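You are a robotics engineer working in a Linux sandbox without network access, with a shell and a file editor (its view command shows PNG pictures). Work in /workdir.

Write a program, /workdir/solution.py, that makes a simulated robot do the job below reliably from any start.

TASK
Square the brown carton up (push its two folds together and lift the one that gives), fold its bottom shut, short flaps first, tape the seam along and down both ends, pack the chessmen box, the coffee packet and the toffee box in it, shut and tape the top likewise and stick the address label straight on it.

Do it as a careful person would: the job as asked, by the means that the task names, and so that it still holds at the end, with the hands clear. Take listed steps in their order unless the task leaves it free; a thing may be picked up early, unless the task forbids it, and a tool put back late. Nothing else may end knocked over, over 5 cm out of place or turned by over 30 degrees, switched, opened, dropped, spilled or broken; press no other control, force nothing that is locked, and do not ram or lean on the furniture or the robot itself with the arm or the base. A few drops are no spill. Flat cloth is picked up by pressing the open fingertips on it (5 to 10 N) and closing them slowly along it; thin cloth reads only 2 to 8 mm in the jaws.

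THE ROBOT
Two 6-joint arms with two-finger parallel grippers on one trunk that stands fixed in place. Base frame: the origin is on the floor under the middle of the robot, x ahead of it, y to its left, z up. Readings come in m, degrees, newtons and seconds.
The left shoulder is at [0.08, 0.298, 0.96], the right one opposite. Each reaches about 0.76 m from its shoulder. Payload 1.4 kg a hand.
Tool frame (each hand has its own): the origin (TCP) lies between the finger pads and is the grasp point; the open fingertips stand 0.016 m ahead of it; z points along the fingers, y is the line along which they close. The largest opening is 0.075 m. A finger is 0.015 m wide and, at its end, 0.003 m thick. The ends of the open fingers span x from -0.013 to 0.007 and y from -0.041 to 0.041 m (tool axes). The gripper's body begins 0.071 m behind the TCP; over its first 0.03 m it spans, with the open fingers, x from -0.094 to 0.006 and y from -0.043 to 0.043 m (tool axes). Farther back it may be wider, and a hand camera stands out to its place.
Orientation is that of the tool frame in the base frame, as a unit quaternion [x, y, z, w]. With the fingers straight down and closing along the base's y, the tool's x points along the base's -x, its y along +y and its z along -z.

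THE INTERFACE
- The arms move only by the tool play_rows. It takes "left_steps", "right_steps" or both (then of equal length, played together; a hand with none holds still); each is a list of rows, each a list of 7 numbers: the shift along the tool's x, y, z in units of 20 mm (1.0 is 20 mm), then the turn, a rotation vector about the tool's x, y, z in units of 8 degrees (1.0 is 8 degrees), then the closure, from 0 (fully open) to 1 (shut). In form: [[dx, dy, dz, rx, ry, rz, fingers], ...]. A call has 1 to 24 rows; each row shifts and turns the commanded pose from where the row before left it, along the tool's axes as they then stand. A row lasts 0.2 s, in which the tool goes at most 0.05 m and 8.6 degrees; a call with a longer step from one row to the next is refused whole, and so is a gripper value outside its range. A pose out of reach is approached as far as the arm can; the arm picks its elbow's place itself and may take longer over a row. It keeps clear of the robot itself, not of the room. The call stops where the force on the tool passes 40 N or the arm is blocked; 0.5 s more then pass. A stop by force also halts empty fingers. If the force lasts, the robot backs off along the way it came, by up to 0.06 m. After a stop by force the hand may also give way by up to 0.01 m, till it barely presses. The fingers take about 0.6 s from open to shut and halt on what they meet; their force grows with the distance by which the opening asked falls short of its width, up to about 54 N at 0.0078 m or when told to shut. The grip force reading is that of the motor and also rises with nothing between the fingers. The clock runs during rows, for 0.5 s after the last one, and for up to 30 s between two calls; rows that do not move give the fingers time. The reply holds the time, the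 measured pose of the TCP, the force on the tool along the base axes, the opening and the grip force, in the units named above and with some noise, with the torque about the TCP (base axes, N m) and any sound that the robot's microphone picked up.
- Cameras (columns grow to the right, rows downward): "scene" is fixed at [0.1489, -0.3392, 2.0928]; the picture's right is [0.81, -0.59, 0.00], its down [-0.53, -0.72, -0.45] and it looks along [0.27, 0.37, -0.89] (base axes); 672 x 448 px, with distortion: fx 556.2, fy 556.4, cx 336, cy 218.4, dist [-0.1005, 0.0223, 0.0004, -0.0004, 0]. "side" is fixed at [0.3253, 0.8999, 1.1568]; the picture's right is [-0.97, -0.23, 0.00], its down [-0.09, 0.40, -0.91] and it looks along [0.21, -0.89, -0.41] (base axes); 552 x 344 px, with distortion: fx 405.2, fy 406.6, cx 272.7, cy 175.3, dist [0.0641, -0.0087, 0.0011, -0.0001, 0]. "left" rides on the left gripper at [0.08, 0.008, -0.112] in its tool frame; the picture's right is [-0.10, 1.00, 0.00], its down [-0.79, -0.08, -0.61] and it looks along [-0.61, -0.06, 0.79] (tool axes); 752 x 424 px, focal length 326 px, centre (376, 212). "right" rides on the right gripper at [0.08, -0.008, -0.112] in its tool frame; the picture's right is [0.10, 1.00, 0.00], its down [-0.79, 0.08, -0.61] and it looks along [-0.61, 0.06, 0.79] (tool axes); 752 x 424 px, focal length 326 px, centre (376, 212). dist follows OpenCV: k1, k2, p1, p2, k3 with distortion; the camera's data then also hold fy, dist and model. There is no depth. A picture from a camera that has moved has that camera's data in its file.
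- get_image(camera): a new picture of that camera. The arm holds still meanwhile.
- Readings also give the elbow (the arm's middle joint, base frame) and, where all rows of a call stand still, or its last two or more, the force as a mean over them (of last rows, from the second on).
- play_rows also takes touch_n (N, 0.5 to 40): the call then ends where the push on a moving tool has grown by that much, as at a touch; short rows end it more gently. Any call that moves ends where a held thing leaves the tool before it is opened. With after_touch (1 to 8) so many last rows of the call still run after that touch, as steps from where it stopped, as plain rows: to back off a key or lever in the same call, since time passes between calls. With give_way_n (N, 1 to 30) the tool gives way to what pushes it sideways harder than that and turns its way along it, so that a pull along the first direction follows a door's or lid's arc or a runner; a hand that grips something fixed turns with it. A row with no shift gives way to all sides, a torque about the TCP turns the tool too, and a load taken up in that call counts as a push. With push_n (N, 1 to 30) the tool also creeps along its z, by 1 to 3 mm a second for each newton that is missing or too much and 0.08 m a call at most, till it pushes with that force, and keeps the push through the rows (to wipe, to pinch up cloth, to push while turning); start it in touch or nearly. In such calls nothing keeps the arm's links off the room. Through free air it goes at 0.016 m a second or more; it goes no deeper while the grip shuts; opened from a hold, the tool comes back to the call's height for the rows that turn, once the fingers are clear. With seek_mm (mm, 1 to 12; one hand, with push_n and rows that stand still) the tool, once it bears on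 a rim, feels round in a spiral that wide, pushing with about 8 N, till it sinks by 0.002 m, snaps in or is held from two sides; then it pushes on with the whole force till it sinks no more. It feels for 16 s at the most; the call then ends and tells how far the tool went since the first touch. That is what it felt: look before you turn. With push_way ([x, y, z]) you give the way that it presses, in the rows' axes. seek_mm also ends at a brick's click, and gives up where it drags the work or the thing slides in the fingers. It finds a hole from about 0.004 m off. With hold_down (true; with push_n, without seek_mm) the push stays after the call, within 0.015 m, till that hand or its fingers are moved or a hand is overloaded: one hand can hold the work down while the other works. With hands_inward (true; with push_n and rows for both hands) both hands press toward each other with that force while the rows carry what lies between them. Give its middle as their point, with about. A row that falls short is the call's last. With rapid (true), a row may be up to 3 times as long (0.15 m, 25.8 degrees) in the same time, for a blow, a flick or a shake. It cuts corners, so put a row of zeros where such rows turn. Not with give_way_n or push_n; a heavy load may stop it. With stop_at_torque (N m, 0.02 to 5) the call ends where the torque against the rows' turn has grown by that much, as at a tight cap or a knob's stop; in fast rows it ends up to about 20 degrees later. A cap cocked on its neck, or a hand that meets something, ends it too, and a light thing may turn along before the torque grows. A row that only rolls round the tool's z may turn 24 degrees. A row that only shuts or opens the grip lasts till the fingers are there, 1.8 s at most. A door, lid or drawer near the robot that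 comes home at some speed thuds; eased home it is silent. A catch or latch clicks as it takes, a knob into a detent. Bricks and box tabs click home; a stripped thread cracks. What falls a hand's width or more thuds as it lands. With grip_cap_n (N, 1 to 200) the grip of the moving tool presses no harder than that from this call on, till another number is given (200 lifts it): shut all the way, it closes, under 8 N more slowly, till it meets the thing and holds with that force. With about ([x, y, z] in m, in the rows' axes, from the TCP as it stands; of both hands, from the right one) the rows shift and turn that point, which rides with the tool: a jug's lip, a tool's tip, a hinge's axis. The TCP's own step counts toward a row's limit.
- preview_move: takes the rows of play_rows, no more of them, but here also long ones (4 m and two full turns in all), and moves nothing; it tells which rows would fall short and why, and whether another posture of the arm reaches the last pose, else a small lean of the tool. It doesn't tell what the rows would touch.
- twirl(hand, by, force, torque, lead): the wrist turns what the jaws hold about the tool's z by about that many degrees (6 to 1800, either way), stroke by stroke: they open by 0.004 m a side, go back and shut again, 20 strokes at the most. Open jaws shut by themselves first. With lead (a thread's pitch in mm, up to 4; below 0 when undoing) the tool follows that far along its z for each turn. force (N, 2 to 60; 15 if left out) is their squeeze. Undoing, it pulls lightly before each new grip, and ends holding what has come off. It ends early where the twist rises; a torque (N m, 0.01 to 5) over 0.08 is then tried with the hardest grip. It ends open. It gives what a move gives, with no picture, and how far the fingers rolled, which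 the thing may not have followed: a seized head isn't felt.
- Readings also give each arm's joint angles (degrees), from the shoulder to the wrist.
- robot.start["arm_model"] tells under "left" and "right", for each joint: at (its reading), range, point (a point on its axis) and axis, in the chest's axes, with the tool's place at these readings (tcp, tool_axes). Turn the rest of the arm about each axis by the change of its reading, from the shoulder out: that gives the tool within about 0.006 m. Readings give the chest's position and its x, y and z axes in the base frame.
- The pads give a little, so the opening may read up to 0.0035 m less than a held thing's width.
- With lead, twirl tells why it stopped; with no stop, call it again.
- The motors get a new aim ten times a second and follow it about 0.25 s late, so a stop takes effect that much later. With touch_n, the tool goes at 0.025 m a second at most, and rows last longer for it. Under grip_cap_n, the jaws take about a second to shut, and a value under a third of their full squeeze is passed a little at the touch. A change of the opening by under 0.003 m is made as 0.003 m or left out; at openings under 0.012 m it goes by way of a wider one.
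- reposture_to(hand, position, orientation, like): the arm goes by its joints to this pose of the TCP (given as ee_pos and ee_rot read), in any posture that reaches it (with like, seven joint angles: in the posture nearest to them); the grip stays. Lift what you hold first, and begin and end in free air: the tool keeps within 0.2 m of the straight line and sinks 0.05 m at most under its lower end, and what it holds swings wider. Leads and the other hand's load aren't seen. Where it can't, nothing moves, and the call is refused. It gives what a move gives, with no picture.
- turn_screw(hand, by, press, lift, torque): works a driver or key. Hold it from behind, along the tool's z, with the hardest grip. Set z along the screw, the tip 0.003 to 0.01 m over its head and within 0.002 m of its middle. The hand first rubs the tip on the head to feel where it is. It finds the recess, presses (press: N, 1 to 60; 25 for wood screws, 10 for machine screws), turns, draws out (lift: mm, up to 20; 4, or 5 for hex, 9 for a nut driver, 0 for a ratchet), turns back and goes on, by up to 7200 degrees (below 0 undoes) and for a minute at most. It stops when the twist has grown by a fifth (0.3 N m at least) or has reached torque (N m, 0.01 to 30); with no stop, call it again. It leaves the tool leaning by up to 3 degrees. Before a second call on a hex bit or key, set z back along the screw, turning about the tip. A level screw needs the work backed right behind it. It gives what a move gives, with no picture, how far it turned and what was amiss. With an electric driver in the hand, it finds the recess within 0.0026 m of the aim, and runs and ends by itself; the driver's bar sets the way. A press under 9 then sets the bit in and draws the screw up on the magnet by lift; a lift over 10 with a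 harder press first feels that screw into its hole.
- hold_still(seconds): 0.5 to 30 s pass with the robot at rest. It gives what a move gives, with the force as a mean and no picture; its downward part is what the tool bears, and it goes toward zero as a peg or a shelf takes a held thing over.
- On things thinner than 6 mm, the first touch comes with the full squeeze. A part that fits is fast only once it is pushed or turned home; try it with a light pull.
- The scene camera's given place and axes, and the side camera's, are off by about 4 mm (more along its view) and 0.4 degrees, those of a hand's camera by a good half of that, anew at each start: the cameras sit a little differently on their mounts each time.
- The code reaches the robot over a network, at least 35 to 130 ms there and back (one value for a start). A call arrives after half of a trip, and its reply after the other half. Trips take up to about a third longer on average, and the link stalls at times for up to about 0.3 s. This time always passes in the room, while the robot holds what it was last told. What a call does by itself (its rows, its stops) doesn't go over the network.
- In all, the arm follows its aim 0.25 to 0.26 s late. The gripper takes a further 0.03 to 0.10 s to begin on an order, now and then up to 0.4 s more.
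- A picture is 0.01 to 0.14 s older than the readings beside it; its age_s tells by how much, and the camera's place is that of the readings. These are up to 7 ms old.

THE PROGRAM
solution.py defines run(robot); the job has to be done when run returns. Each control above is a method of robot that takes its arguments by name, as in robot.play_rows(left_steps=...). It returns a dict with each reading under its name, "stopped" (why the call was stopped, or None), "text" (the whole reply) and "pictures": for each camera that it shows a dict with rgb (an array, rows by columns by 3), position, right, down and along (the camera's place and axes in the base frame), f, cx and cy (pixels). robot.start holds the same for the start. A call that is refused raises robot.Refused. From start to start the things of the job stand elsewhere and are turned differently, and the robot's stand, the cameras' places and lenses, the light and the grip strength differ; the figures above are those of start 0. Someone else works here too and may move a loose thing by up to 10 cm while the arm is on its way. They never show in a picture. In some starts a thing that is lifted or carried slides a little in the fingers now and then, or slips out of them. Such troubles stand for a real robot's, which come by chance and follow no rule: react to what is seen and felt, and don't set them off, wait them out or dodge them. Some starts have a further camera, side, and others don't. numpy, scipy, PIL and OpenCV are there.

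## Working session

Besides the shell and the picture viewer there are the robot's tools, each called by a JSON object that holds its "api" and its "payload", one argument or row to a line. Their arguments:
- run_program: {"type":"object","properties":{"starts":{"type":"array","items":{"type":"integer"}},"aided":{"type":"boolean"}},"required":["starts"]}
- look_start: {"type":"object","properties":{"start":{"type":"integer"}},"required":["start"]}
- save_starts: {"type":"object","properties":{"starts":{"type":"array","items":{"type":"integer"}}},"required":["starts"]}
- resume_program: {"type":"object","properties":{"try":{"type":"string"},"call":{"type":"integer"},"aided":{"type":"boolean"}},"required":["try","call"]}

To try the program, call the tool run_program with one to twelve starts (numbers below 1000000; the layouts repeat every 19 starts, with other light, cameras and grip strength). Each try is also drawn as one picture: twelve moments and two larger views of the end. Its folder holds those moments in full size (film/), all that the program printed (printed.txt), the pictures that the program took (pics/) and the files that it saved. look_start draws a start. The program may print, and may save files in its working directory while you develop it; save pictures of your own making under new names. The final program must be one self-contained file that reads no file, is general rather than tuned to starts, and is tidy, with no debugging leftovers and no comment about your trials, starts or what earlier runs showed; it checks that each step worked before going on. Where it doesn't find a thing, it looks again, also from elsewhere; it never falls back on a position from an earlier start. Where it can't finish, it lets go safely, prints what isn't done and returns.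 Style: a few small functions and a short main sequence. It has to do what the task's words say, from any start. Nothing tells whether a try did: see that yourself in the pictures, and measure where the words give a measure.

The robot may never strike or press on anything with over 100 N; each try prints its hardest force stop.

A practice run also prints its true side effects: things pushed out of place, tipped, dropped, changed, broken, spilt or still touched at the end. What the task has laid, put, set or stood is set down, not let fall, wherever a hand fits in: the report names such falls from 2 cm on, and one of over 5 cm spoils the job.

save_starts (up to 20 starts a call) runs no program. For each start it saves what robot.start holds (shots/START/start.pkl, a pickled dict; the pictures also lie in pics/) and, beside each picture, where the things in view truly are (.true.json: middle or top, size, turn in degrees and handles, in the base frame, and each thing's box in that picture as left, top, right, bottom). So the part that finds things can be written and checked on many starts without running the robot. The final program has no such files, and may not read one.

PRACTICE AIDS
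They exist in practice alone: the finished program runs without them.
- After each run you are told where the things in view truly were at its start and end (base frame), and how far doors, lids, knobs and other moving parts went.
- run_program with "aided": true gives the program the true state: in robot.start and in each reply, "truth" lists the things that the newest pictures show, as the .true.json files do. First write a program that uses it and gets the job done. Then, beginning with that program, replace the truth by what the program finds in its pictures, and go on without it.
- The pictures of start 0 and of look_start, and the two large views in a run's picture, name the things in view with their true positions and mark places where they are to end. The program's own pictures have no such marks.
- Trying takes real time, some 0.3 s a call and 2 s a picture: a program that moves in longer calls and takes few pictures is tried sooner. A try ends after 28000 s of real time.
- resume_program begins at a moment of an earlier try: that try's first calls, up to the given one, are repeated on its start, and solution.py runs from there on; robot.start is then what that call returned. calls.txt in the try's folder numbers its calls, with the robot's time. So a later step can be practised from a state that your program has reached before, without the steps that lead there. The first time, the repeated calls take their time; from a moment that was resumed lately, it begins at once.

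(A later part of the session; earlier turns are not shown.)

```bash
cd /workdir; for s in 20 22; do echo "#### $s"; grep -v "roller #" runs/075_start$s/printed.txt | cut -c1-200 | sed 's/  */ /g'; done
```

```text
#### 20
== 0 find the things #0 t=0 cpu=0
calibrated 0.91 [-0.2 -0.1 -0. 1.5 -1.1 1. ] [ 3.1 2.8 -0.1 0.7 0. 0. ] [-0.5 0.2 0.6 1.7 -1.4 2. ] [ 5.4 -2.3 -0.6 0.5 -0.2 -0. ]
 see #48 coffee met=0.71/2 [ 0.598 -0.155 0.76 ] yaw=-55 err=[-8 5 0] -0.0
 see #48 toffee met=0.31/3 [0.542 0.03 0.757] yaw=-63 err=[-4 4 0] 1.2
 see #52 toffee met=0.22/3 [0.515 0.022 0.757] yaw=-70 err=[-31 -4 0] -6.1
 see #70 toffee met=0.37/3 [0.537 0.023 0.757] yaw=-66 err=[-9 -3 0] -1.7
calibrated 0.83 [-0.2 -0.2 0.4 1.2 -1.1 0.9] [3.2 3.2 0.3 0.2 0.2 0. ] [-0.6 0.5 0.3 2.1 -1.5 1.7] [ 7.3 -1.9 -2.4 0.5 -0.1 -0. ]
== 1 plan the work #89 t=217 cpu=22
place work [0.4 0.11] 48 (1.0, 0.09)
place lying [0.44 0.09] 115 (0.96, 0.11)
place packing [0.38 0.24] 48 (0.97, 0.0)
flat [0.42 0.12] -10 0.08 False (1.0, 0.5)
== 2 square the carton #89 t=217 cpu=23
 see #96 carton met=0.92/5 [0.37 0.115 0.746] yaw=-102.3 z=-0.00 a=2 un=[0 0 0 0] ov=[0 0 1 0] err=[-6 0 0] -0.3 a-0
 see #96 coffee met=0.79/1 [ 0.598 -0.157 0.76 ] yaw=-56 err=[-8 3 0] -0.6
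 see #96 toffee met=0.47/3 [0.539 0.018 0.757] yaw=-66 err=[-7 -8 0] -1.7
 gripped #103 | l [ 0 -1 1] 0d F=[-2 -1 1] o=21.7 
 put #106 | l [-1 -1 1] 0d F=[-1 -1 0] o=21.7 
 gripped #119 | l [-2 -1 -2] 0d F=[ 1 -1 0] o=51.7 | r [-1 0 1] 0d F=[-1 1 0] o=54.9 
 put #122 | r [0 0 1] 0d F=[-1 -1 1] o=54.9 
 see #134 toffee met=0.54/3 [0.537 0.033 0.757] yaw=-63 err=[-9 7 0] 0.5
 gripped #136 | l [ 0 -2 2] 0d F=[0 1 0] o=49.0 
 put #139 | l [2 1 4] 0d F=[-5 0 17] o=49.0 
 see #152 carton met=0.95/1 [0.369 0.115 0.746] yaw=-102.4 z=-0.00 a=2 un=[0 0 0 0] ov=[0 0 0 0] err=[-8 0 0] -0.3 a-0
 dragged #153 [0.424 0.121 0.746] yaw=-101.1 z=-0.00 a=2 un=[0 0 0 0] ov=[0 0 0 0] | l [ 4 3 -2] 1d F=[-4 -1 6] o=0.4 | r [-2 -3 0] 1d F=[-6 -2 6] o=0.0 
 see #158 carton met=0.88/5 [0.417 0.12 0.746] yaw=-101.3 z=-0.00 a=2 un=[0 0 0 0] ov=[0 0 1 0] err=[-7 0 0] -0.4 a0
 see #166 carton met=0.95/1 [0.418 0.121 0.746] yaw=-100.9 z=-0.00 a=2 un=[0 0 0 0] ov=[0 0 1 0] err=[-7 0 0] -0.0 a-0
 pushed #167 [0.425 0.124 0.746] yaw=-100.9 z=0.00 a=2 un=[0 0 0 0] ov=[0 0 0 0] | l [ 0 -3 2] 0d F=[6 9 6] o=0.0 | r [3 7 6] 2d F=[-5 -9 0] o=75.0 
 (7, 17) #168 [0.425 0.124 0.752] yaw=-100.6 z=-0.00 a=6 un=[0 0 0 0] ov=[0 0 0 0] | l [-2 -7 3] 1d F=[ 3 16 2] o=0.0 | r [5 9 6] 3d F=[ -4 -18 -2] o=75.1 
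 (50, 4) #169 [0.422 0.116 0.796] yaw=-102.5 z=-0.00 a=11 un=[0 0 0 0] ov=[0 0 0 0] | l [ 6 10 -5] 3d F=[ 8 11 -5] o=0.0 | r [ -6 -13 -8] 4d F=[ -2 -10 0] o=75.0 
 (100, 4) #170 [0.422 0.123 0.823] yaw=-102.2 z=0.00 a=109 un=[0 0 0 3] ov=[0 0 0 0] | l [ 0 -3 2] 1d F=[ 6 5 -2] o=0.0 | r [-1 3 3] 1d F=[-5 -7 4] o=75.0 
 on top #172 [0.422 0.121 0.816] yaw=-102.5 z=0.00 a=105 un=[0 0 0 2] ov=[0 0 0 0] | l [1 0 0] 0d F=[-2 0 0] o=0.0 | r [ 3 -2 2] 2d F=[-1 -2 14] o=74.7 
 over #175 [0.418 0.137 0.796] yaw=-102.0 z=-0.00 a=135 un=[0 0 0 1] ov=[0 0 0 0] | r [-2 -2 -5] 1d F=[1 2 9] o=75.0 
 see #182 carton met=0.83/5 [0.402 0.088 0.819] yaw=-101.8 z=0.00 a=92 un=[0 0 0 0] ov=[0 0 0 0] err=[-6 0 0] 0.1 a-0
== 3 stand it up #182 t=373 cpu=41
 see #189 carton met=0.82/2 [0.402 0.088 0.819] yaw=-101.8 z=0.00 a=92 un=[0 0 0 0] ov=[0 1 0 0] err=[-6 0 0] 0.0 a0
 see #189 toffee met=0.64/3 [0.325 0.444 0.757] yaw=1 err=[-7 4 0] 0.6
 see #194 carton met=0.79/1 [0.402 0.088 0.819] yaw=-101.9 z=0.00 a=92 un=[0 0 0 0] ov=[0 1 0 0] err=[-6 0 0] 0.0 a0
 stood #200 [0.405 0.111 0.868] yaw=47.7 z=1.00 a=90 un=[0 1 1 0] ov=[0 0 0 0] | r [0 0 2] 0d F=[0 2 2] o=2.5 
 see #206 carton met=0.71/1 [0.398 0.111 0.866] yaw=48.8 z=1.00 a=89 un=[0 0 0 0] ov=[1 0 0 1] err=[-6 0 -1] 1.1 a-1
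== 4 shut and tape the bottom #206 t=402 cpu=44
 see #213 carton met=0.73/2 [0.399 0.11 0.866] yaw=48.0 z=1.00 a=90 un=[0 0 0 0] ov=[2 0 0 2] err=[-5 0 -1] 0.4 a-1
 see #213 label met=0.20/3 [ 0.368 -0.301 0.815] yaw=9 err=[-3 6 0] 1.0
 see #213 coffee met=1.00/1 [ 0.598 -0.158 0.76 ] yaw=-55 err=[-8 2 0] -0.4
 see #213 toffee met=0.61/3 [0.324 0.444 0.757] yaw=1 err=[-8 4 0] 1.0
 see #218 carton met=0.67/1 [0.398 0.111 0.866] yaw=47.1 z=1.00 a=91 un=[0 0 0 0] ov=[ 2 0 -1 2] err=[-6 0 -1] -0.6 a-0
 held #220 [0.403 0.113 0.867] yaw=47.2 z=1.00 a=91 un=[0 1 1 0] ov=[2 0 0 0] | r [0 1 3] 0d F=[-1 -2 0] o=2.5 
 flap 1 #229 [0.405 0.122 0.866] yaw=47.6 z=1.00 a=85 un=[1 1 1 0] ov=[-11 147 0 0] | l [11 -8 8] 3d F=[-4 -5 8] o=0.0 | r [-1 3 3] 1d F=[-2 1 0] o=2.5 
 flap 3 #233 [0.409 0.119 0.866] yaw=45.7 z=1.00 a=87 un=[0 1 1 0] ov=[ 0 90 0 98] | l [ 3 -2 3] 1d F=[ 0 -1 5] o=0.0 | r [1 2 3] 1d F=[1 1 0] o=2.5 
 astride #237 [0.408 0.12 0.866] yaw=46.1 z=1.00 a=88 un=[0 1 1 0] ov=[ 0 90 0 94] | l [0 1 1] 0d F=[-2 0 1] o=0.0 | r [-1 -1 2] 0d F=[-5 -5 9] o=27.4 
 flap 2 #238 [0.414 0.117 0.866] yaw=46.3 z=1.00 a=88 un=[5 1 1 0] ov=[ 3 90 90 94] | l [-1 2 -2] 1d F=[0 0 9] o=0.0 | r [ 2 -1 2] 1d F=[ 1 -1 8] o=27.6 
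 again #241 [0.414 0.118 0.866] yaw=45.6 z=1.00 a=88 un=[4 1 1 0] ov=[ 2 90 90 96] | l [-4 0 -6] 1d F=[-1 0 16] o=0.0 | r [ 1 -1 1] 1d F=[0 1 8] o=27.6 
 shut #250 [0.41 0.121 0.865] yaw=45.4 z=1.00 a=87 un=[0 1 5 0] ov=[90 90 90 90] | l [1 1 0] 0d F=[4 0 2] o=0.0 | r [ -3 -3 -13] 2d F=[ 0 1 20] o=75.0 
 gripped #258 | l [ 1 -1 0] 0d F=[0 2 1] o=21.7 | r [ -3 -3 -13] 2d F=[-1 -1 20] o=75.0 
 see #265 carton met=0.51/3 [0.401 0.124 0.866] yaw=42.2 z=1.00 a=91 un=[0 0 0 0] ov=[90 90 90 90] err=[-9 3 0] -3.2 a3
Trouble: the tape has torn
 at step/tape/tape_far_end/require #281 [21.7, 75.0] snap
 put #285 | l [ 8 -3 5] 3d F=[-2 -2 3] o=21.7 
 see #294 carton met=0.53/9 [0.407 0.119 0.866] yaw=45.2 z=1.00 a=87 un=[0 0 0 0] ov=[48 90 57 90] err=[-6 1 0] -0.0 a-1
 see #294 toffee met=0.64/3 [0.324 0.444 0.757] yaw=0 err=[-8 4 0] 0.0
 again #296 [0.413 0.118 0.866] yaw=45.2 z=1.00 a=87 un=[2 1 1 0] ov=[90 90 90 90] | l [-3 2 -6] 1d F=[ 0 1 17] o=0.0 
 shut #299 [0.413 0.118 0.866] yaw=45.3 z=1.00 a=87 un=[2 1 1 0] ov=[90 90 90 90] | l [ 0 2 -1] 0d F=[-1 0 -2] o=0.0 | r [ -3 -5 -13] 2d F=[-2 0 19] o=75.0 
 gripped #307 | l [0 1 0] 0d F=[2 2 0] o=21.7 | r [ -3 -5 -13] 2d F=[-1 -1 20] o=75.0 
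 see #314 carton met=0.55/3 [0.407 0.118 0.866] yaw=45.8 z=1.00 a=87 un=[0 0 0 0] ov=[90 90 90 90] err=[-6 -1 0] 0.6 a-1
Trouble: the tape has torn
 at step/tape/tape_far_end/require #332 [21.7, 75.0] snap
 put #336 | l [ 7 -2 6] 2d F=[-1 -3 0] o=21.7 
 see #345 carton met=0.68/3 [0.405 0.12 0.866] yaw=45.3 z=1.00 a=87 un=[0 0 0 0] ov=[90 90 90 90] err=[-6 0 0] -0.0 a-1
 see #345 label met=0.67/1 [ 0.364 -0.298 0.815] yaw=9 err=[-7 9 0] 0.8
 see #345 coffee met=1.00/1 [ 0.598 -0.157 0.76 ] yaw=-55 err=[-8 3 0] -0.4
 see #345 toffee met=0.66/2 [0.325 0.444 0.757] yaw=1 err=[-7 4 0] 0.7
 again #347 [0.412 0.119 0.866] yaw=45.4 z=1.00 a=87 un=[0 1 2 0] ov=[90 90 90 90] | l [-2 4 -6] 1d F=[ 0 -1 18] o=0.0 
 shut #350 [0.412 0.119 0.866] yaw=45.4 z=1.00 a=87 un=[0 1 2 0] ov=[90 90 90 90] | l [2 1 0] 0d F=[4 2 1] o=0.0 | r [ -3 -4 -13] 2d F=[-1 1 19] o=75.0 
 gripped #358 | l [ 1 -1 0] 0d F=[-1 -2 2] o=21.7 | r [ -3 -4 -13] 2d F=[-1 0 20] o=75.0 
 see #365 carton met=0.58/3 [0.406 0.118 0.866] yaw=45.6 z=1.00 a=87 un=[0 0 0 0] ov=[90 90 90 90] err=[-5 -1 0] 0.2 a-1
 see #387 carton met=0.81/3 [0.406 0.121 0.866] yaw=45.6 z=1.00 a=87 un=[0 0 0 0] ov=[90 90 90 90] err=[-6 1 0] 0.1 a-1
== 5 lay the carton on its side #387 t=784 cpu=62
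 put #391 | l [ 5 -1 4] 1d F=[-2 -2 1] o=21.7 
 see #400 carton met=0.69/3 [0.405 0.12 0.866] yaw=45.6 z=1.00 a=87 un=[0 0 0 0] ov=[90 90 90 90] err=[-6 1 0] 0.3 a-1
 see #400 label met=0.61/3 [ 0.363 -0.296 0.815] yaw=9 err=[-8 11 0] 1.4
 see #400 toffee met=0.60/3 [0.324 0.444 0.757] yaw=-0 err=[-8 4 0] -0.4
 see #406 carton met=0.74/1 [0.405 0.119 0.866] yaw=45.3 z=1.00 a=87 un=[0 0 0 0] ov=[90 90 90 90] err=[-7 0 0] -0.1 a-1
 squeezed #407 [0.414 0.118 0.866] yaw=47.1 z=1.00 a=87 un=[0 1 1 0] ov=[90 90 90 90] | l [-2 -2 0] 1d F=[9 7 0] o=0.0 | r [4 3 5] 1d F=[ -9 -10 -3] o=0.0 
 turned #409 [0.432 0.087 0.841] yaw=-67.9 z=0.31 a=93 un=[90 90 90 90] ov=[0 0 1 1] | l [6 0 2] 2d F=[-9 9 0] o=0.0 | r [-3 3 3] 1d F=[ 6 -8 -1] o=0.0 
 see #415 carton met=0.87/1 [0.434 0.087 0.818] yaw=-66.6 z=-0.00 a=93 un=[90 90 90 90] ov=[1 0 0 1] err=[-6 1 0] 0.2 a1
== 6 stand it on its bottom #415 t=832 cpu=65
 see #422 carton met=0.82/2 [0.434 0.087 0.818] yaw=-66.8 z=-0.00 a=93 un=[90 90 90 90] ov=[1 1 1 1] err=[-7 1 0] 0.2 a1
 see #427 carton met=0.89/1 [0.434 0.087 0.818] yaw=-66.9 z=-0.00 a=93 un=[90 90 90 90] ov=[1 1 1 2] err=[-6 0 0] -0.1 a1
 stood #434 [0.402 0.107 0.794] yaw=47.8 z=1.00 a=93 un=[90 90 90 90] ov=[0 1 0 0] | r [ 0 -1 2] 1d F=[1 1 2] o=2.5 
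 see #440 carton met=0.68/1 [0.396 0.108 0.794] yaw=46.8 z=1.00 a=93 un=[90 90 90 90] ov=[2 2 1 1] err=[-6 1 1] -1.1 a1
== 7 pack the chessmen box #440 t=861 cpu=68
 see #447 carton met=0.68/2 [0.396 0.108 0.794] yaw=47.7 z=1.00 a=93 un=[90 90 90 90] ov=[2 2 1 1] err=[-6 0 1] -0.2 a1
 see #447 label met=0.27/3 [ 0.363 -0.302 0.815] yaw=9 err=[-8 5 0] 0.9
 see #447 toffee met=0.65/1 [0.325 0.444 0.757] yaw=0 err=[-7 4 0] 0.2
 bring right 0 [0.396 0.108 0.794] yaw=47.7 z=1.00 a=93 un=[90 90 90 90] ov=[2 2 1 1] -> [0.38 0.24] (1.0, 0.04)
 see #453 carton met=0.66/1 [0.396 0.108 0.794] yaw=46.5 z=1.00 a=93 un=[90 90 90 90] ov=[2 2 1 1] err=[-6 1 1] -1.4 a1
 held #455 [0.401 0.111 0.793] yaw=46.7 z=1.00 a=93 un=[90 90 90 90] ov=[2 1 0 0] | r [-1 1 2] 0d F=[-2 -3 0] o=2.5 
 see #462 carton met=0.65/1 [0.382 0.253 0.794] yaw=48.6 z=1.00 a=93 un=[90 90 90 90] ov=[3 3 1 1] err=[-5 2 1] 0.9 a1
 gripped #470 | r [1 1 3] 0d F=[ 0 1 -1] o=54.9 
 put #473 | r [1 2 4] 0d F=[-2 -2 2] o=54.9 
 gripped #487 | l [0 0 4] 1d F=[-1 1 0] o=54.9 
 see #494 carton met=0.65/3 [0.382 0.253 0.794] yaw=47.7 z=1.00 a=93 un=[90 90 90 90] ov=[3 3 1 1] err=[-6 2 1] -0.0 a1
 down #496 [0.385 0.254 0.793] yaw=48.9 z=1.00 a=93 un=[90 90 90 90] ov=[1 1 0 0] | l [ 0 -2 3] 1d F=[0 0 0] o=54.9 
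== 8 pack the coffee packet #498 t=936 cpu=73
 see #505 carton met=0.66/2 [0.378 0.259 0.794] yaw=49.3 z=1.00 a=93 un=[90 90 90 90] ov=[3 3 1 0] err=[-5 2 1] 0.5 a1
 see #505 coffee met=0.79/1 [ 0.598 -0.157 0.76 ] yaw=-55 err=[-8 3 0] -0.5
 see #505 toffee met=0.55/3 [0.324 0.443 0.757] yaw=-1 err=[-8 3 0] -1.2
 bring left 0 [0.378 0.259 0.794] yaw=49.3 z=1.00 a=93 un=[90 90 90 90] ov=[3 3 1 0] -> [0.38 0.24] (1.0, 0.04)
 see #512 carton met=0.61/3 [0.378 0.258 0.794] yaw=48.7 z=1.00 a=93 un=[90 90 90 90] ov=[3 4 0 0] err=[-5 1 1] -0.1 a1
 held #514 [0.383 0.257 0.793] yaw=49.0 z=1.00 a=93 un=[90 90 90 90] ov=[3 1 0 0] | l [0 0 2] 0d F=[ 0 -1 3] o=2.5 
 see #521 carton met=0.59/3 [0.378 0.24 0.794] yaw=47.4 z=1.00 a=93 un=[90 90 90 90] ov=[3 4 0 0] err=[-5 1 1] -0.2 a1
 see #528 coffee met=0.65/1 [ 0.588 -0.148 0.76 ] yaw=-55 err=[-18 12 0] -0.5
 gripped #530 | r [0 0 2] 0d F=[-5 -4 0] o=55.6 
 put #533 | r [2 0 5] 1d F=[ 0 -1 0] o=55.6 
 see #539 coffee met=0.68/1 [ 0.449 -0.06 0.76 ] yaw=23 err=[-12 -4 0] 2.9
Trouble: the coffee packet has moved
 at pack/stow/pick/confirm/require #545 [74.5, 74.7] snap
 see #552 carton met=0.73/2 [0.379 0.24 0.794] yaw=47.5 z=1.00 a=93 un=[90 90 90 90] ov=[4 4 0 0] err=[-5 1 1] -0.0 a1
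 see #552 toffee met=0.58/3 [0.324 0.443 0.757] yaw=-1 err=[-8 3 0] -0.9
 gripped #559 | r [1 1 3] 0d F=[-2 -1 0] o=55.6 
 put #562 | r [1 2 7] 0d F=[2 1 4] o=55.4 
 gripped #576 | l [-1 0 3] 1d F=[-2 1 0] o=55.5 
 see #583 carton met=0.63/3 [0.379 0.238 0.794] yaw=47.2 z=1.00 a=93 un=[90 90 90 90] ov=[ 3 4 -1 0] err=[-4 0 1] -0.4 a1
 down #585 [0.386 0.238 0.793] yaw=46.4 z=1.00 a=93 un=[90 90 90 90] ov=[-2 1 0 0] | l [-5 0 14] 2d F=[-1 4 29] o=55.4 
Trouble: the coffee packet isn't down in the carton
 at pack/stow/require #585 [55.4, 75.0] snap
 travel left lacks 0.015
 put #589 | l [1 0 7] 1d F=[ 0 -1 1] o=55.5 
 see #597 carton met=0.66/2 [0.382 0.238 0.794] yaw=46.4 z=1.00 a=93 un=[90 90 90 90] ov=[ 3 4 -1 0] err=[-4 1 1] 0.1 a1
 see #597 toffee met=0.60/3 [0.324 0.443 0.757] yaw=-0 err=[-8 3 0] -0.1
 gripped #604 | l [-1 0 4] 0d F=[ 3 -4 0] o=55.4 
 see #611 carton met=0.60/3 [0.382 0.237 0.794] yaw=46.1 z=1.00 a=93 un=[90 90 90 90] ov=[ 3 4 -1 0] err=[-5 0 1] -0.3 a1
 down #613 [0.389 0.237 0.793] yaw=45.4 z=1.00 a=93 un=[90 90 90 90] ov=[-2 1 0 0] | l [-1 2 5] 1d F=[1 0 5] o=55.4 
== 9 pack the toffee box #615 t=1114 cpu=92
 see #622 carton met=0.69/2 [0.387 0.235 0.794] yaw=44.9 z=1.00 a=93 un=[90 90 90 90] ov=[ 3 4 -1 0] err=[-4 1 1] 0.0 a1
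 see #622 toffee met=0.57/3 [0.324 0.443 0.757] yaw=-1 err=[-8 3 0] -0.6
 gripped #629 | l [1 2 0] 0d F=[0 0 0] o=49.2 
 put #633 | l [-1 -1 6] 0d F=[-3 2 1] o=49.2 
 gripped #647 | l [1 1 3] 0d F=[ 2 -2 0] o=49.2 
 see #653 carton met=0.63/3 [0.386 0.234 0.794] yaw=44.9 z=1.00 a=93 un=[90 90 90 90] ov=[ 2 4 -1 0] err=[-5 0 1] 0.0 a1
 down #655 [0.391 0.234 0.793] yaw=44.9 z=1.00 a=93 un=[90 90 90 90] ov=[-2 1 0 0] | l [0 1 3] 0d F=[0 0 2] o=49.2 
== 10 shut and tape the top #657 t=1177 cpu=98
 see #664 carton met=0.67/2 [0.387 0.236 0.794] yaw=45.2 z=1.00 a=93 un=[90 90 90 90] ov=[3 3 0 0] err=[-4 1 1] 0.3 a1
 bring right 0 [0.387 0.236 0.794] yaw=45.2 z=1.00 a=93 un=[90 90 90 90] ov=[3 3 0 0] -> [0.4 0.11] (1.0, 0.04)
 see #670 carton met=0.66/1 [0.388 0.235 0.794] yaw=43.9 z=1.00 a=93 un=[90 90 90 90] ov=[ 3 3 -1 0] err=[-3 1 1] -1.0 a1
 held #672 [0.391 0.236 0.793] yaw=44.5 z=1.00 a=93 un=[90 90 90 90] ov=[4 1 0 0] | r [-1 0 2] 0d F=[-2 -5 1] o=2.5 
 see #679 carton met=0.65/3 [0.394 0.114 0.794] yaw=46.3 z=1.00 a=93 un=[90 90 90 90] ov=[ 4 3 -1 0] err=[-6 1 1] -1.3 a1
 see #685 carton met=0.59/3 [0.395 0.113 0.794] yaw=46.2 z=1.00 a=93 un=[90 90 90 90] ov=[ 4 2 -1 0] err=[-5 -1 1] -1.4 a1
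 held #687 [0.4 0.114 0.793] yaw=47.0 z=1.00 a=93 un=[90 90 90 90] ov=[5 1 0 0] | r [-1 1 2] 1d F=[-3 -3 1] o=2.5 
Trouble: stopped in row 21 (left hand): the force on the tool passed its limit at 52 N (the readings are from after the stop); the commanded pose is now the measured one
 at step/fold/fold_far/move/play #696 [0.0, 2.5] snap
 see #710 carton met=0.61/6 [0.39 0.127 0.794] yaw=52.3 z=1.00 a=93 un=[90 90 90 90] ov=[ 4 88 -2 0] err=[-6 -1 2] -0.4 a1
 see #710 label met=0.47/3 [ 0.364 -0.297 0.815] yaw=9 err=[-7 10 0] 0.9
 see #715 carton met=0.54/3 [0.391 0.126 0.794] yaw=51.3 z=1.00 a=93 un=[90 90 90 90] ov=[ 5 88 -3 0] err=[-5 -1 1] -1.4 a1
 held #717 [0.393 0.131 0.794] yaw=52.4 z=1.00 a=92 un=[90 90 90 90] ov=[ 1 59 0 0] | r [-1 2 2] 1d F=[ 1 -3 4] o=3.2 
Trouble: stopped in row 21 (left hand): the force on the tool passed its limit at 57 N (the readings are from after the stop); the commanded pose is now the measured one
 at step/fold/fold_far/move/play #719 [0.1, 2.5] snap
 see #733 carton met=0.60/6 [0.386 0.132 0.794] yaw=54.3 z=1.00 a=93 un=[90 90 90 90] ov=[ 5 88 -3 1] err=[-5 -1 2] -0.1 a1
 see #733 label met=0.33/3 [ 0.368 -0.294 0.815] yaw=9 err=[-3 13 0] 1.0
 see #738 carton met=0.52/3 [0.387 0.132 0.794] yaw=53.3 z=1.00 a=93 un=[90 90 90 90] ov=[ 5 88 -4 1] err=[-4 -1 1] -1.1 a1
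 held #740 [0.389 0.135 0.794] yaw=54.3 z=1.00 a=92 un=[90 90 90 90] ov=[ 1 60 0 0] | r [-1 1 1] 1d F=[ 4 -2 5] o=3.0 
< truncated lines 164-198 >
...free_hands/rest/travel #794 [73.6, 32.5] snap
Traceback (most recent call last):
 File "solution.py", line 1735, in attempt
 free_hands(b, room)
 File "solution.py", line 1699, in free_hands
 rest(b, room, *(hand for hand in HANDS if hand not in room.held))
 File "solution.py", line 781, in rest
 room.travel(hand, REST[hand], rest=1)
 File "solution.py", line 463, in travel
 raise Trouble(f"there is no free way for the {hand} hand")
<run_path>.Trouble: there is no free way for the left hand

During handling of the above exception, another exception occurred:

Traceback (most recent call last):
 File "solution.py", line 1899, in run
 work(b, room, state["k"] if state else 0, globals().get("LAST", 99))
 File "solution.py", line 1750, in work
 return attempt(b, room, free_hands)
 File "solution.py", line 1741, in attempt
 troubled(b, room) # dbg
 File "solution.py", line 1816, in troubled
 raise RuntimeError("enough")
RuntimeError: enough


 
#### 22
== 0 find the things #0 t=0 cpu=0
calibrated 0.89 [-0.1 0.3 -0.3 -3.5 -1. -1.1] [-8.8 0.7 0.2 0.3 -0.2 0. ] [ 0.9 0.2 -0.3 -3.4 1.2 -1.4] [-2.3 -1.2 -0.5 0.3 0.1 0. ]
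calibrated 0.86 [-0.4 0.4 -0.4 -3.4 -1. -1.4] [-6.9 -1.1 0.7 0.2 -0. 0. ] [ 0.4 0.3 -0. -3.8 1.4 -2. ] [-5.7 0.9 -0.7 0.6 0.3 0. ]
== 1 plan the work #65 t=168 cpu=19
place work [0.4 0.11] 48 (1.0, 0.09)
place lying [0.44 0.09] 115 (1.0, 0.11)
place packing [0.38 0.24] 48 (0.65, 0.0)
flat [0.44 0.14] -2 0.08 False (1.0, 0.48)
== 2 square the carton #65 t=168 cpu=19
 see #72 carton met=0.95/5 [0.44 0.158 0.746] yaw=-87.0 z=0.00 a=2 un=[0 0 0 0] ov=[0 0 0 0] err=[ 5 -1 0] -0.0 a0
 see #77 gun met=0.59/3 [0.328 0.455 0.769] yaw=16 err=[12 2 0] 0.1
 gripped #79 | l [ 0 0 -1] 0d F=[0 1 3] o=21.8 
 put #82 | l [-1 1 1] 0d F=[-1 -1 -2] o=21.8 
 see #88 gun met=0.56/3 [0.261 0.6 0.769] yaw=-20 err=[12 -3 0] -0.2
 see #93 chessm met=0.48/3 [ 0.476 -0.114 0.761] yaw=1 err=[-5 4 0] 5.3
 gripped #95 | l [0 0 0] 0d F=[ 1 1 -1] o=51.8 | r [ 0 -2 1] 0d F=[-1 0 0] o=55.4 
 put #98 | r [0 0 4] 0d F=[-1 0 0] o=54.8 
 see #104 chessm met=0.54/3 [ 0.565 -0.117 0.761] yaw=3 err=[0 3 0] 4.9
 see #111 carton met=0.96/1 [0.44 0.158 0.746] yaw=-86.8 z=0.00 a=2 un=[0 0 0 0] ov=[0 0 0 0] err=[ 5 -1 0] 0.1 a-0
 pushed #112 [0.435 0.16 0.747] yaw=-87.0 z=-0.00 a=2 un=[0 0 0 0] ov=[0 0 0 0] | l [ 0 -5 0] 1d F=[-4 5 3] o=0.0 | r [-1 6 4] 1d F=[ -3 -10 0] o=74.9 
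 (7, 17) #113 [0.435 0.161 0.754] yaw=-86.6 z=-0.00 a=7 un=[0 0 0 0] ov=[0 0 0 0] | l [ 0 -7 3] 2d F=[-4 14 0] o=0.0 | r [-1 10 5] 2d F=[ 11 -12 -1] o=74.9 
 (50, 4) #114 [0.436 0.14 0.8 ] yaw=-88.4 z=0.00 a=11 un=[0 0 0 0] ov=[0 0 0 0] | l [ 3 11 -6] 3d F=[ 2 10 -4] o=0.0 | r [ -3 -13 -6] 3d F=[-2 -8 1] o=74.9 
 (100, 4) #115 [0.435 0.125 0.825] yaw=-88.2 z=-0.00 a=104 un=[0 0 0 2] ov=[0 0 0 0] | l [ 0 -1 0] 1d F=[ 0 6 -4] o=0.0 | r [-1 1 4] 1d F=[-8 -7 3] o=74.9 
 on top #117 [0.435 0.121 0.818] yaw=-88.3 z=-0.00 a=99 un=[0 0 0 1] ov=[0 0 0 0] | l [ 0 2 -2] 0d F=[ 0 1 -1] o=0.0 | r [ 7 -5 3] 3d F=[ 2 1 14] o=74.6 
 over #120 [0.424 0.138 0.797] yaw=-85.7 z=-0.00 a=135 un=[0 0 0 1] ov=[0 0 0 0] | r [-2 -3 -6] 1d F=[-4 -2 8] o=74.9 
 see #127 carton met=0.80/5 [0.434 0.087 0.819] yaw=-85.8 z=0.00 a=93 un=[0 0 0 0] ov=[0 0 0 0] err=[ 6 -2 0] -0.0 a1
== 3 stand it up #127 t=273 cpu=28
 see #134 carton met=0.81/2 [0.434 0.087 0.819] yaw=-85.8 z=0.00 a=93 un=[0 0 0 0] ov=[0 0 0 1] err=[ 6 -1 0] -0.0 a1
 see #134 toffee met=0.56/3 [ 0.29 -0.106 0.757] yaw=12 err=[9 2 0] 0.1
 see #139 carton met=0.89/1 [0.433 0.087 0.819] yaw=-85.9 z=0.00 a=93 un=[0 0 0 0] ov=[0 0 0 1] err=[ 6 -1 0] -0.1 a1
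 stood #145 [0.395 0.113 0.867] yaw=47.5 z=1.00 a=91 un=[0 1 1 0] ov=[1 0 0 0] | r [0 0 2] 0d F=[-1 0 1] o=2.6 
 see #151 carton met=0.78/1 [0.402 0.11 0.866] yaw=47.5 z=1.00 a=90 un=[0 0 0 0] ov=[ 0 1 -1 0] err=[ 6 -2 -1] 0.0 a-0
== 4 shut and tape the bottom #151 t=300 cpu=30
 see #158 carton met=0.78/2 [0.401 0.111 0.866] yaw=48.4 z=1.00 a=90 un=[0 0 0 0] ov=[ 0 1 -1 0] err=[ 6 -2 -1] 0.9 a-1
 see #158 toffee met=0.57/3 [ 0.29 -0.106 0.757] yaw=12 err=[9 2 0] 0.1
 see #163 carton met=0.79/1 [0.402 0.11 0.866] yaw=47.9 z=1.00 a=90 un=[0 0 0 0] ov=[-1 2 -1 0] err=[ 6 -3 -1] 0.4 a-0
 held #165 [0.397 0.111 0.867] yaw=47.9 z=1.00 a=90 un=[0 1 1 0] ov=[0 0 0 0] | r [ 0 -1 2] 0d F=[-1 -1 0] o=2.6 
 flap 1 #174 [0.402 0.119 0.866] yaw=47.2 z=1.00 a=86 un=[2 1 1 0] ov=[-11 144 0 0] | l [10 -8 7] 3d F=[-2 -6 8] o=0.0 | r [ 0 -1 1] 0d F=[0 3 0] o=2.6 
 flap 3 #178 [0.405 0.115 0.867] yaw=46.0 z=1.00 a=87 un=[0 1 1 0] ov=[ 0 89 0 99] | l [ 0 -3 0] 1d F=[ 0 -1 5] o=0.0 | r [ 2 -2 2] 1d F=[ 0 1 -1] o=2.6 
 astride #182 [0.402 0.116 0.866] yaw=45.9 z=1.00 a=89 un=[0 1 1 0] ov=[ 0 88 0 88] | l [-1 1 -3] 1d F=[-1 -1 2] o=0.0 | r [1 0 6] 1d F=[-4 -3 12] o=27.7 
 flap 2 #183 [0.409 0.114 0.866] yaw=45.9 z=1.00 a=87 un=[4 1 1 0] ov=[ 3 90 90 90] | l [-1 2 -3] 1d F=[-2 1 7] o=0.0 | r [ 3 -3 4] 1d F=[-4 -6 9] o=27.7 
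 again #186 [0.409 0.115 0.866] yaw=45.8 z=1.00 a=87 un=[4 1 1 0] ov=[ 2 90 90 91] | l [-3 0 -7] 1d F=[ 0 -1 16] o=0.0 | r [ 3 -3 4] 1d F=[-1 -4 9] o=27.7 
 shut #195 [0.403 0.119 0.865] yaw=45.6 z=1.00 a=87 un=[0 1 6 0] ov=[90 90 90 90] | l [2 0 0] 0d F=[5 0 1] o=0.0 | r [ -2 -5 -13] 2d F=[ 0 0 19] o=74.9 
 gripped #203 | l [1 0 0] 0d F=[ 0 -1 2] o=21.8 | r [ -2 -5 -13] 2d F=[-2 1 20] o=74.9 
 see #210 carton met=0.62/3 [0.41 0.119 0.866] yaw=44.7 z=1.00 a=90 un=[0 0 0 0] ov=[90 90 90 90] err=[ 6 -1 0] -0.9 a3
 see #232 carton met=0.59/9 [0.411 0.117 0.866] yaw=46.0 z=1.00 a=87 un=[0 0 0 0] ov=[50 90 59 90] err=[ 6 -1 0] 0.4 a-0
Trouble: the tape doesn't hold the flaps
 at step/tape/require #232 [21.8, 74.9] snap
 put #236 | l [-1 0 2] 1d F=[ 0 1 -2] o=21.8 
 see #245 carton met=0.57/6 [0.411 0.117 0.866] yaw=46.3 z=1.00 a=86 un=[0 0 0 0] ov=[49 90 59 90] err=[ 6 -1 0] 0.6 a-1
 see #245 toffee met=0.62/3 [ 0.29 -0.106 0.757] yaw=12 err=[9 2 0] -0.5
 again #247 [0.405 0.118 0.866] yaw=45.7 z=1.00 a=87 un=[1 1 1 0] ov=[90 90 90 90] | l [-3 1 -7] 1d F=[ 0 0 18] o=0.0 
 shut #250 [0.405 0.118 0.866] yaw=45.7 z=1.00 a=87 un=[1 1 2 0] ov=[90 90 90 90] | l [ 1 -1 -2] 0d F=[ 0 0 -1] o=0.0 | r [ -1 -5 -14] 2d F=[-2 0 19] o=74.9 
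 gripped #258 | l [0 0 2] 0d F=[ 0 -1 -1] o=21.8 | r [ -1 -5 -14] 2d F=[-2 -1 19] o=74.9 
 see #265 carton met=0.73/1 [0.411 0.117 0.866] yaw=45.6 z=1.00 a=86 un=[0 0 0 0] ov=[90 90 90 90] err=[ 6 -1 0] -0.1 a-1
 see #287 carton met=0.72/3 [0.41 0.118 0.866] yaw=46.0 z=1.00 a=86 un=[0 0 0 0] ov=[90 90 90 90] err=[ 6 -1 0] 0.3 a-1
== 5 lay the carton on its side #287 t=574 cpu=43
 put #291 | l [1 0 2] 0d F=[-1 -1 1] o=21.8 
 see #300 carton met=0.66/3 [0.41 0.117 0.866] yaw=46.0 z=1.00 a=86 un=[0 0 0 0] ov=[90 90 90 90] err=[ 6 -2 0] 0.4 a-1
 see #300 toffee met=0.65/3 [ 0.29 -0.106 0.757] yaw=12 err=[9 2 0] -0.2
 see #306 carton met=0.88/1 [0.41 0.118 0.866] yaw=45.5 z=1.00 a=86 un=[0 0 0 0] ov=[90 90 90 90] err=[ 6 -1 0] -0.2 a-1
 squeezed #307 [0.41 0.117 0.866] yaw=47.4 z=1.00 a=88 un=[0 1 1 0] ov=[90 90 90 90] | l [ 0 -2 0] 1d F=[12 10 -3] o=0.0 | r [3 3 8] 1d F=[-10 -10 -1] o=0.0 
 turned #309 [0.415 0.085 0.845] yaw=-68.6 z=0.42 a=93 un=[90 90 90 90] ov=[0 0 1 1] | l [ 6 -1 -1] 2d F=[-11 10 -2] o=0.0 | r [-9 0 1] 1d F=[ -3 -10 0] o=0.0 
 see #315 carton met=0.87/1 [0.413 0.077 0.818] yaw=-71.3 z=-0.00 a=94 un=[90 90 90 90] ov=[0 0 0 1] err=[ 7 -2 0] 0.5 a1
== 6 stand it on its bottom #315 t=620 cpu=46
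 see #322 carton met=0.81/2 [0.413 0.077 0.818] yaw=-71.5 z=-0.00 a=94 un=[90 90 90 90] ov=[0 1 0 1] err=[ 6 -2 0] 0.5 a1
 see #322 toffee met=0.63/3 [ 0.29 -0.106 0.757] yaw=12 err=[9 2 0] 0.0
 bring left 1 [0.413 0.077 0.818] yaw=-71.5 z=-0.00 a=94 un=[90 90 90 90] ov=[0 1 0 1] -> [0.44 0.09] (1.0, 0.37)
 see #328 carton met=0.79/1 [0.412 0.079 0.818] yaw=-71.7 z=-0.00 a=94 un=[90 90 90 90] ov=[-1 1 0 1] err=[6 0 0] 0.2 a1
 held #330 [0.407 0.081 0.819] yaw=-72.2 z=-0.00 a=93 un=[90 90 90 90] ov=[0 0 1 1] | l [0 2 0] 1d F=[0 1 0] o=2.6 
 see #337 carton met=0.78/1 [0.441 0.095 0.819] yaw=-62.6 z=-0.00 a=94 un=[90 90 90 90] ov=[-1 1 0 1] err=[6 1 0] 0.3 a1
 see #344 carton met=0.84/1 [0.442 0.093 0.819] yaw=-62.6 z=-0.00 a=94 un=[90 90 90 90] ov=[-1 2 0 1] err=[ 6 -2 0] 0.3 a1
 stood #351 [0.394 0.109 0.795] yaw=47.8 z=1.00 a=93 un=[90 90 90 90] ov=[0 1 0 1] | r [ 0 -2 2] 0d F=[0 0 2] o=2.6 
 see #357 carton met=0.71/1 [0.401 0.108 0.794] yaw=47.7 z=1.00 a=94 un=[90 90 90 90] ov=[1 1 0 1] err=[7 0 1] 0.0 a1
== 7 pack the chessmen box #357 t=673 cpu=51
 see #364 carton met=0.67/2 [0.401 0.109 0.794] yaw=48.1 z=1.00 a=94 un=[90 90 90 90] ov=[1 1 0 1] err=[7 0 2] 0.4 a1
 see #364 toffee met=0.60/3 [ 0.29 -0.106 0.757] yaw=12 err=[9 2 0] -0.2
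 bring right 0 [0.401 0.109 0.794] yaw=48.1 z=1.00 a=94 un=[90 90 90 90] ov=[1 1 0 1] -> [0.38 0.24] (1.0, 0.04)
 see #370 carton met=0.72/1 [0.401 0.109 0.794] yaw=47.7 z=1.00 a=94 un=[90 90 90 90] ov=[2 1 0 1] err=[7 0 1] 0.0 a1
 held #372 [0.395 0.109 0.793] yaw=47.6 z=1.00 a=93 un=[90 90 90 90] ov=[2 1 0 1] | r [ 0 -1 2] 0d F=[0 0 1] o=2.6 
 see #379 carton met=0.74/1 [0.382 0.245 0.794] yaw=49.0 z=1.00 a=94 un=[90 90 90 90] ov=[2 2 1 1] err=[7 1 1] 1.3 a1
 see #385 chessm met=0.61/3 [ 0.56 -0.116 0.761] yaw=4 err=[-5 4 0] 6.5
 gripped #387 | r [ 0 -2 2] 0d F=[2 1 2] o=55.4 
 put #390 | r [1 1 4] 0d F=[-2 -1 0] o=54.8 
 see #402 chessm met=0.99/1 [ 0.477 -0.033 0.761] yaw=19 err=[11 1 0] -0.7
 gripped #404 | l [ 0 0 -2] 0d F=[-3 2 0] o=54.8 
 see #411 carton met=0.63/3 [0.382 0.244 0.794] yaw=48.2 z=1.00 a=94 un=[90 90 90 90] ov=[2 2 2 1] err=[ 7 -1 1] 0.5 a1
 down #413 [0.373 0.247 0.793] yaw=48.5 z=1.00 a=93 un=[90 90 90 90] ov=[1 1 0 1] | l [ 0 -1 0] 0d F=[0 0 0] o=54.8 
== 8 pack the coffee packet #415 t=750 cpu=57
 see #422 carton met=0.73/2 [0.376 0.251 0.794] yaw=49.6 z=1.00 a=94 un=[90 90 90 90] ov=[2 2 1 1] err=[7 0 1] 0.7 a1
 see #427 coffee met=0.55/3 [ 0.548 -0.245 0.76 ] yaw=-28 err=[9 0 0] 1.2
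 gripped #429 | r [0 0 1] 0d F=[-5 1 0] o=55.4 
 put #432 | r [0 0 5] 0d F=[-5 -3 0] o=55.4 
 see #444 coffee met=0.99/1 [ 0.443 -0.06 0.76 ] yaw=19 err=[10 1 0] 0.1
 gripped #446 | l [-1 1 -2] 0d F=[0 0 0] o=55.4 
 see #453 carton met=0.64/3 [0.376 0.25 0.794] yaw=49.4 z=1.00 a=94 un=[90 90 90 90] ov=[2 2 2 1] err=[ 7 -1 1] 0.6 a1
 down #455 [0.37 0.25 0.793] yaw=48.6 z=1.00 a=93 un=[90 90 90 90] ov=[-2 1 0 1] | l [-6 0 13] 1d F=[ 0 4 29] o=55.4 
Trouble: the coffee packet isn't down in the carton
 at pack/stow/require #455 [55.4, 74.9] snap
 travel left lacks 0.015
 put #459 | l [1 0 2] 1d F=[1 0 0] o=55.4 
 see #467 carton met=0.71/2 [0.377 0.25 0.794] yaw=49.2 z=1.00 a=94 un=[90 90 90 90] ov=[2 2 1 0] err=[7 0 1] 0.6 a1
 gripped #474 | l [ 0 1 -1] 0d F=[-1 1 0] o=55.4 
 see #481 carton met=0.59/3 [0.377 0.25 0.794] yaw=49.0 z=1.00 a=94 un=[90 90 90 90] ov=[2 2 1 0] err=[7 0 1] 0.3 a1
 down #483 [0.373 0.248 0.793] yaw=47.9 z=1.00 a=93 un=[90 90 90 90] ov=[-2 1 0 1] | l [1 1 3] 0d F=[-3 -1 2] o=55.4 
== 9 pack the toffee box #485 t=865 cpu=69
 see #492 carton met=0.71/2 [0.383 0.246 0.794] yaw=48.5 z=1.00 a=94 un=[90 90 90 90] ov=[2 2 1 0] err=[7 0 1] 0.6 a1
 gripped #499 | l [ 0 0 -1] 0d F=[-3 4 -1] o=49.2 
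 see #505 carton met=0.62/3 [0.383 0.246 0.794] yaw=48.5 z=1.00 a=94 un=[90 90 90 90] ov=[1 2 2 0] err=[7 0 1] 0.6 a1
 down #507 [0.375 0.246 0.793] yaw=47.9 z=1.00 a=93 un=[90 90 90 90] ov=[-2 1 0 1] | l [-1 1 2] 0d F=[-1 -1 0] o=49.2 
== 10 shut and tape the top #509 t=898 cpu=72
 see #516 carton met=0.71/2 [0.383 0.246 0.794] yaw=48.4 z=1.00 a=94 un=[90 90 90 90] ov=[1 2 1 0] err=[7 0 1] 0.5 a1
 bring right 0 [0.383 0.246 0.794] yaw=48.4 z=1.00 a=94 un=[90 90 90 90] ov=[1 2 1 0] -> [0.4 0.11] (1.0, 0.04)
 see #522 carton met=0.76/1 [0.383 0.246 0.794] yaw=47.9 z=1.00 a=94 un=[90 90 90 90] ov=[2 3 1 0] err=[8 0 1] -0.1 a1
 held #524 [0.375 0.246 0.793] yaw=48.0 z=1.00 a=93 un=[90 90 90 90] ov=[2 1 0 1] | r [0 1 2] 0d F=[-1 -2 0] o=2.6 
 see #531 carton met=0.71/1 [0.396 0.108 0.794] yaw=48.1 z=1.00 a=94 un=[90 90 90 90] ov=[2 3 0 0] err=[7 0 1] 0.1 a1
 see #537 carton met=0.73/1 [0.396 0.108 0.794] yaw=48.1 z=1.00 a=94 un=[90 90 90 90] ov=[2 3 0 1] err=[7 0 1] 0.1 a1
 held #539 [0.388 0.108 0.793] yaw=48.0 z=1.00 a=93 un=[90 90 90 90] ov=[2 1 0 1] | r [-2 -1 2] 0d F=[-1 -2 0] o=2.6 
Trouble: stopped in row 21 (left hand): the force on the tool passed its limit at 56 N (the readings are from after the stop); the commanded pose is now the measured one
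 at step/fold/fold_far/move/play #548 [9.9, 2.6] snap
 see #561 carton met=0.68/2 [0.394 0.119 0.794] yaw=53.4 z=1.00 a=94 un=[90 90 90 90] ov=[ 2 88 0 1] err=[7 0 1] 0.3 a1
 see #566 carton met=0.66/1 [0.394 0.119 0.794] yaw=52.6 z=1.00 a=94 un=[90 90 90 90] ov=[ 2 88 -1 1] err=[ 7 -1 1] -0.5 a1
 held #568 [0.387 0.12 0.793] yaw=53.1 z=1.00 a=93 un=[90 90 90 90] ov=[ 1 60 0 1] | r [-1 0 1] 0d F=[ 1 -3 2] o=2.6 
Trouble: stopped in row 21 (left hand): the force on the tool passed its limit at 64 N (the readings are from after the stop); the commanded pose is now the measured one
 at step/fold/fold_far/move/play #570 [0.0, 2.6] snap
 see #583 carton met=0.68/2 [0.395 0.119 0.794] yaw=54.1 z=1.00 a=94 un=[90 90 90 90] ov=[ 2 88 -1 1] err=[ 7 -1 2] 0.4 a1
 see #588 carton met=0.69/1 [0.395 0.119 0.794] yaw=53.7 z=1.00 a=94 un=[90 90 90 90] ov=[ 3 88 -1 1] err=[ 7 -1 1] -0.1 a1
 held #590 [0.387 0.12 0.793] yaw=53.7 z=1.00 a=92 un=[90 90 90 90] ov=[ 1 60 0 1] | r [-1 0 0] 1d F=[ 1 -1 2] o=2.6 
Trouble: stopped in row 21 (left hand): the force on the tool passed its limit at 56 N (the readings are from after the stop); the commanded pose is now the measured one
 at step/fold/fold_far/move/play #592 [0.0, 2.6] snap
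 travel left lacks 0.025
 see #606 carton met=0.64/6 [0.391 0.129 0.794] yaw=58.8 z=1.00 a=94 un=[90 90 90 90] ov=[ 3 88 -1 1] err=[ 7 -1 2] 0.4 a1
 see #611 carton met=0.64/3 [0.391 0.128 0.794] yaw=57.8 z=1.00 a=94 un=[90 90 90 90] ov=[ 3 88 -1 1] err=[ 7 -2 2] -0.6 a1
 held #613 [0.384 0.129 0.793] yaw=58.4 z=1.00 a=92 un=[90 90 90 90] ov=[ 1 60 0 1] | r [-1 0 -1] 1d F=[-2 -4 2] o=2.6 
Trouble: stopped in row 21 (left hand): the force on the tool passed its limit at 54 N (the readings are from after the stop); the commanded pose is now the measured one
 at step/fold/fold_far/move/play #615 [0.0, 2.6] snap
 see #629 carton met=0.62/6 [0.391 0.13 0.794] yaw=59.9 z=1.00 a=94 un=[90 90 90 90] ov=[ 3 88 -1 1] err=[7 0 2] 0.4 a1
 see #634 carton met=0.67/1 [0.391 0.129 0.794] yaw=58.6 z=1.00 a=94 un=[90 90 90 90] ov=[ 3 88 -1 1] err=[ 7 -1 2] -0.8 a1
 held #636 [0.383 0.131 0.793] yaw=59.4 z=1.00 a=92 un=[90 90 90 90] ov=[ 1 60 0 1] | r [-1 1 0] 0d F=[ 2 -2 2] o=2.6 
Trouble: stopped in row 21 (left hand): the force on the tool passed its limit at 57 N (the readings are from after the stop); the commanded pose is now the measured one
 at step/fold/fold_far/move/play #638 [0.0, 2.6] snap
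Not done: shut and tape the top; stick the label on; put the tape gun back
 see #652 carton met=0.65/6 [0.391 0.131 0.794] yaw=60.3 z=1.00 a=94 un=[90 90 90 90] ov=[ 3 88 -1 1] err=[7 0 2] 0.3 a1
 
```

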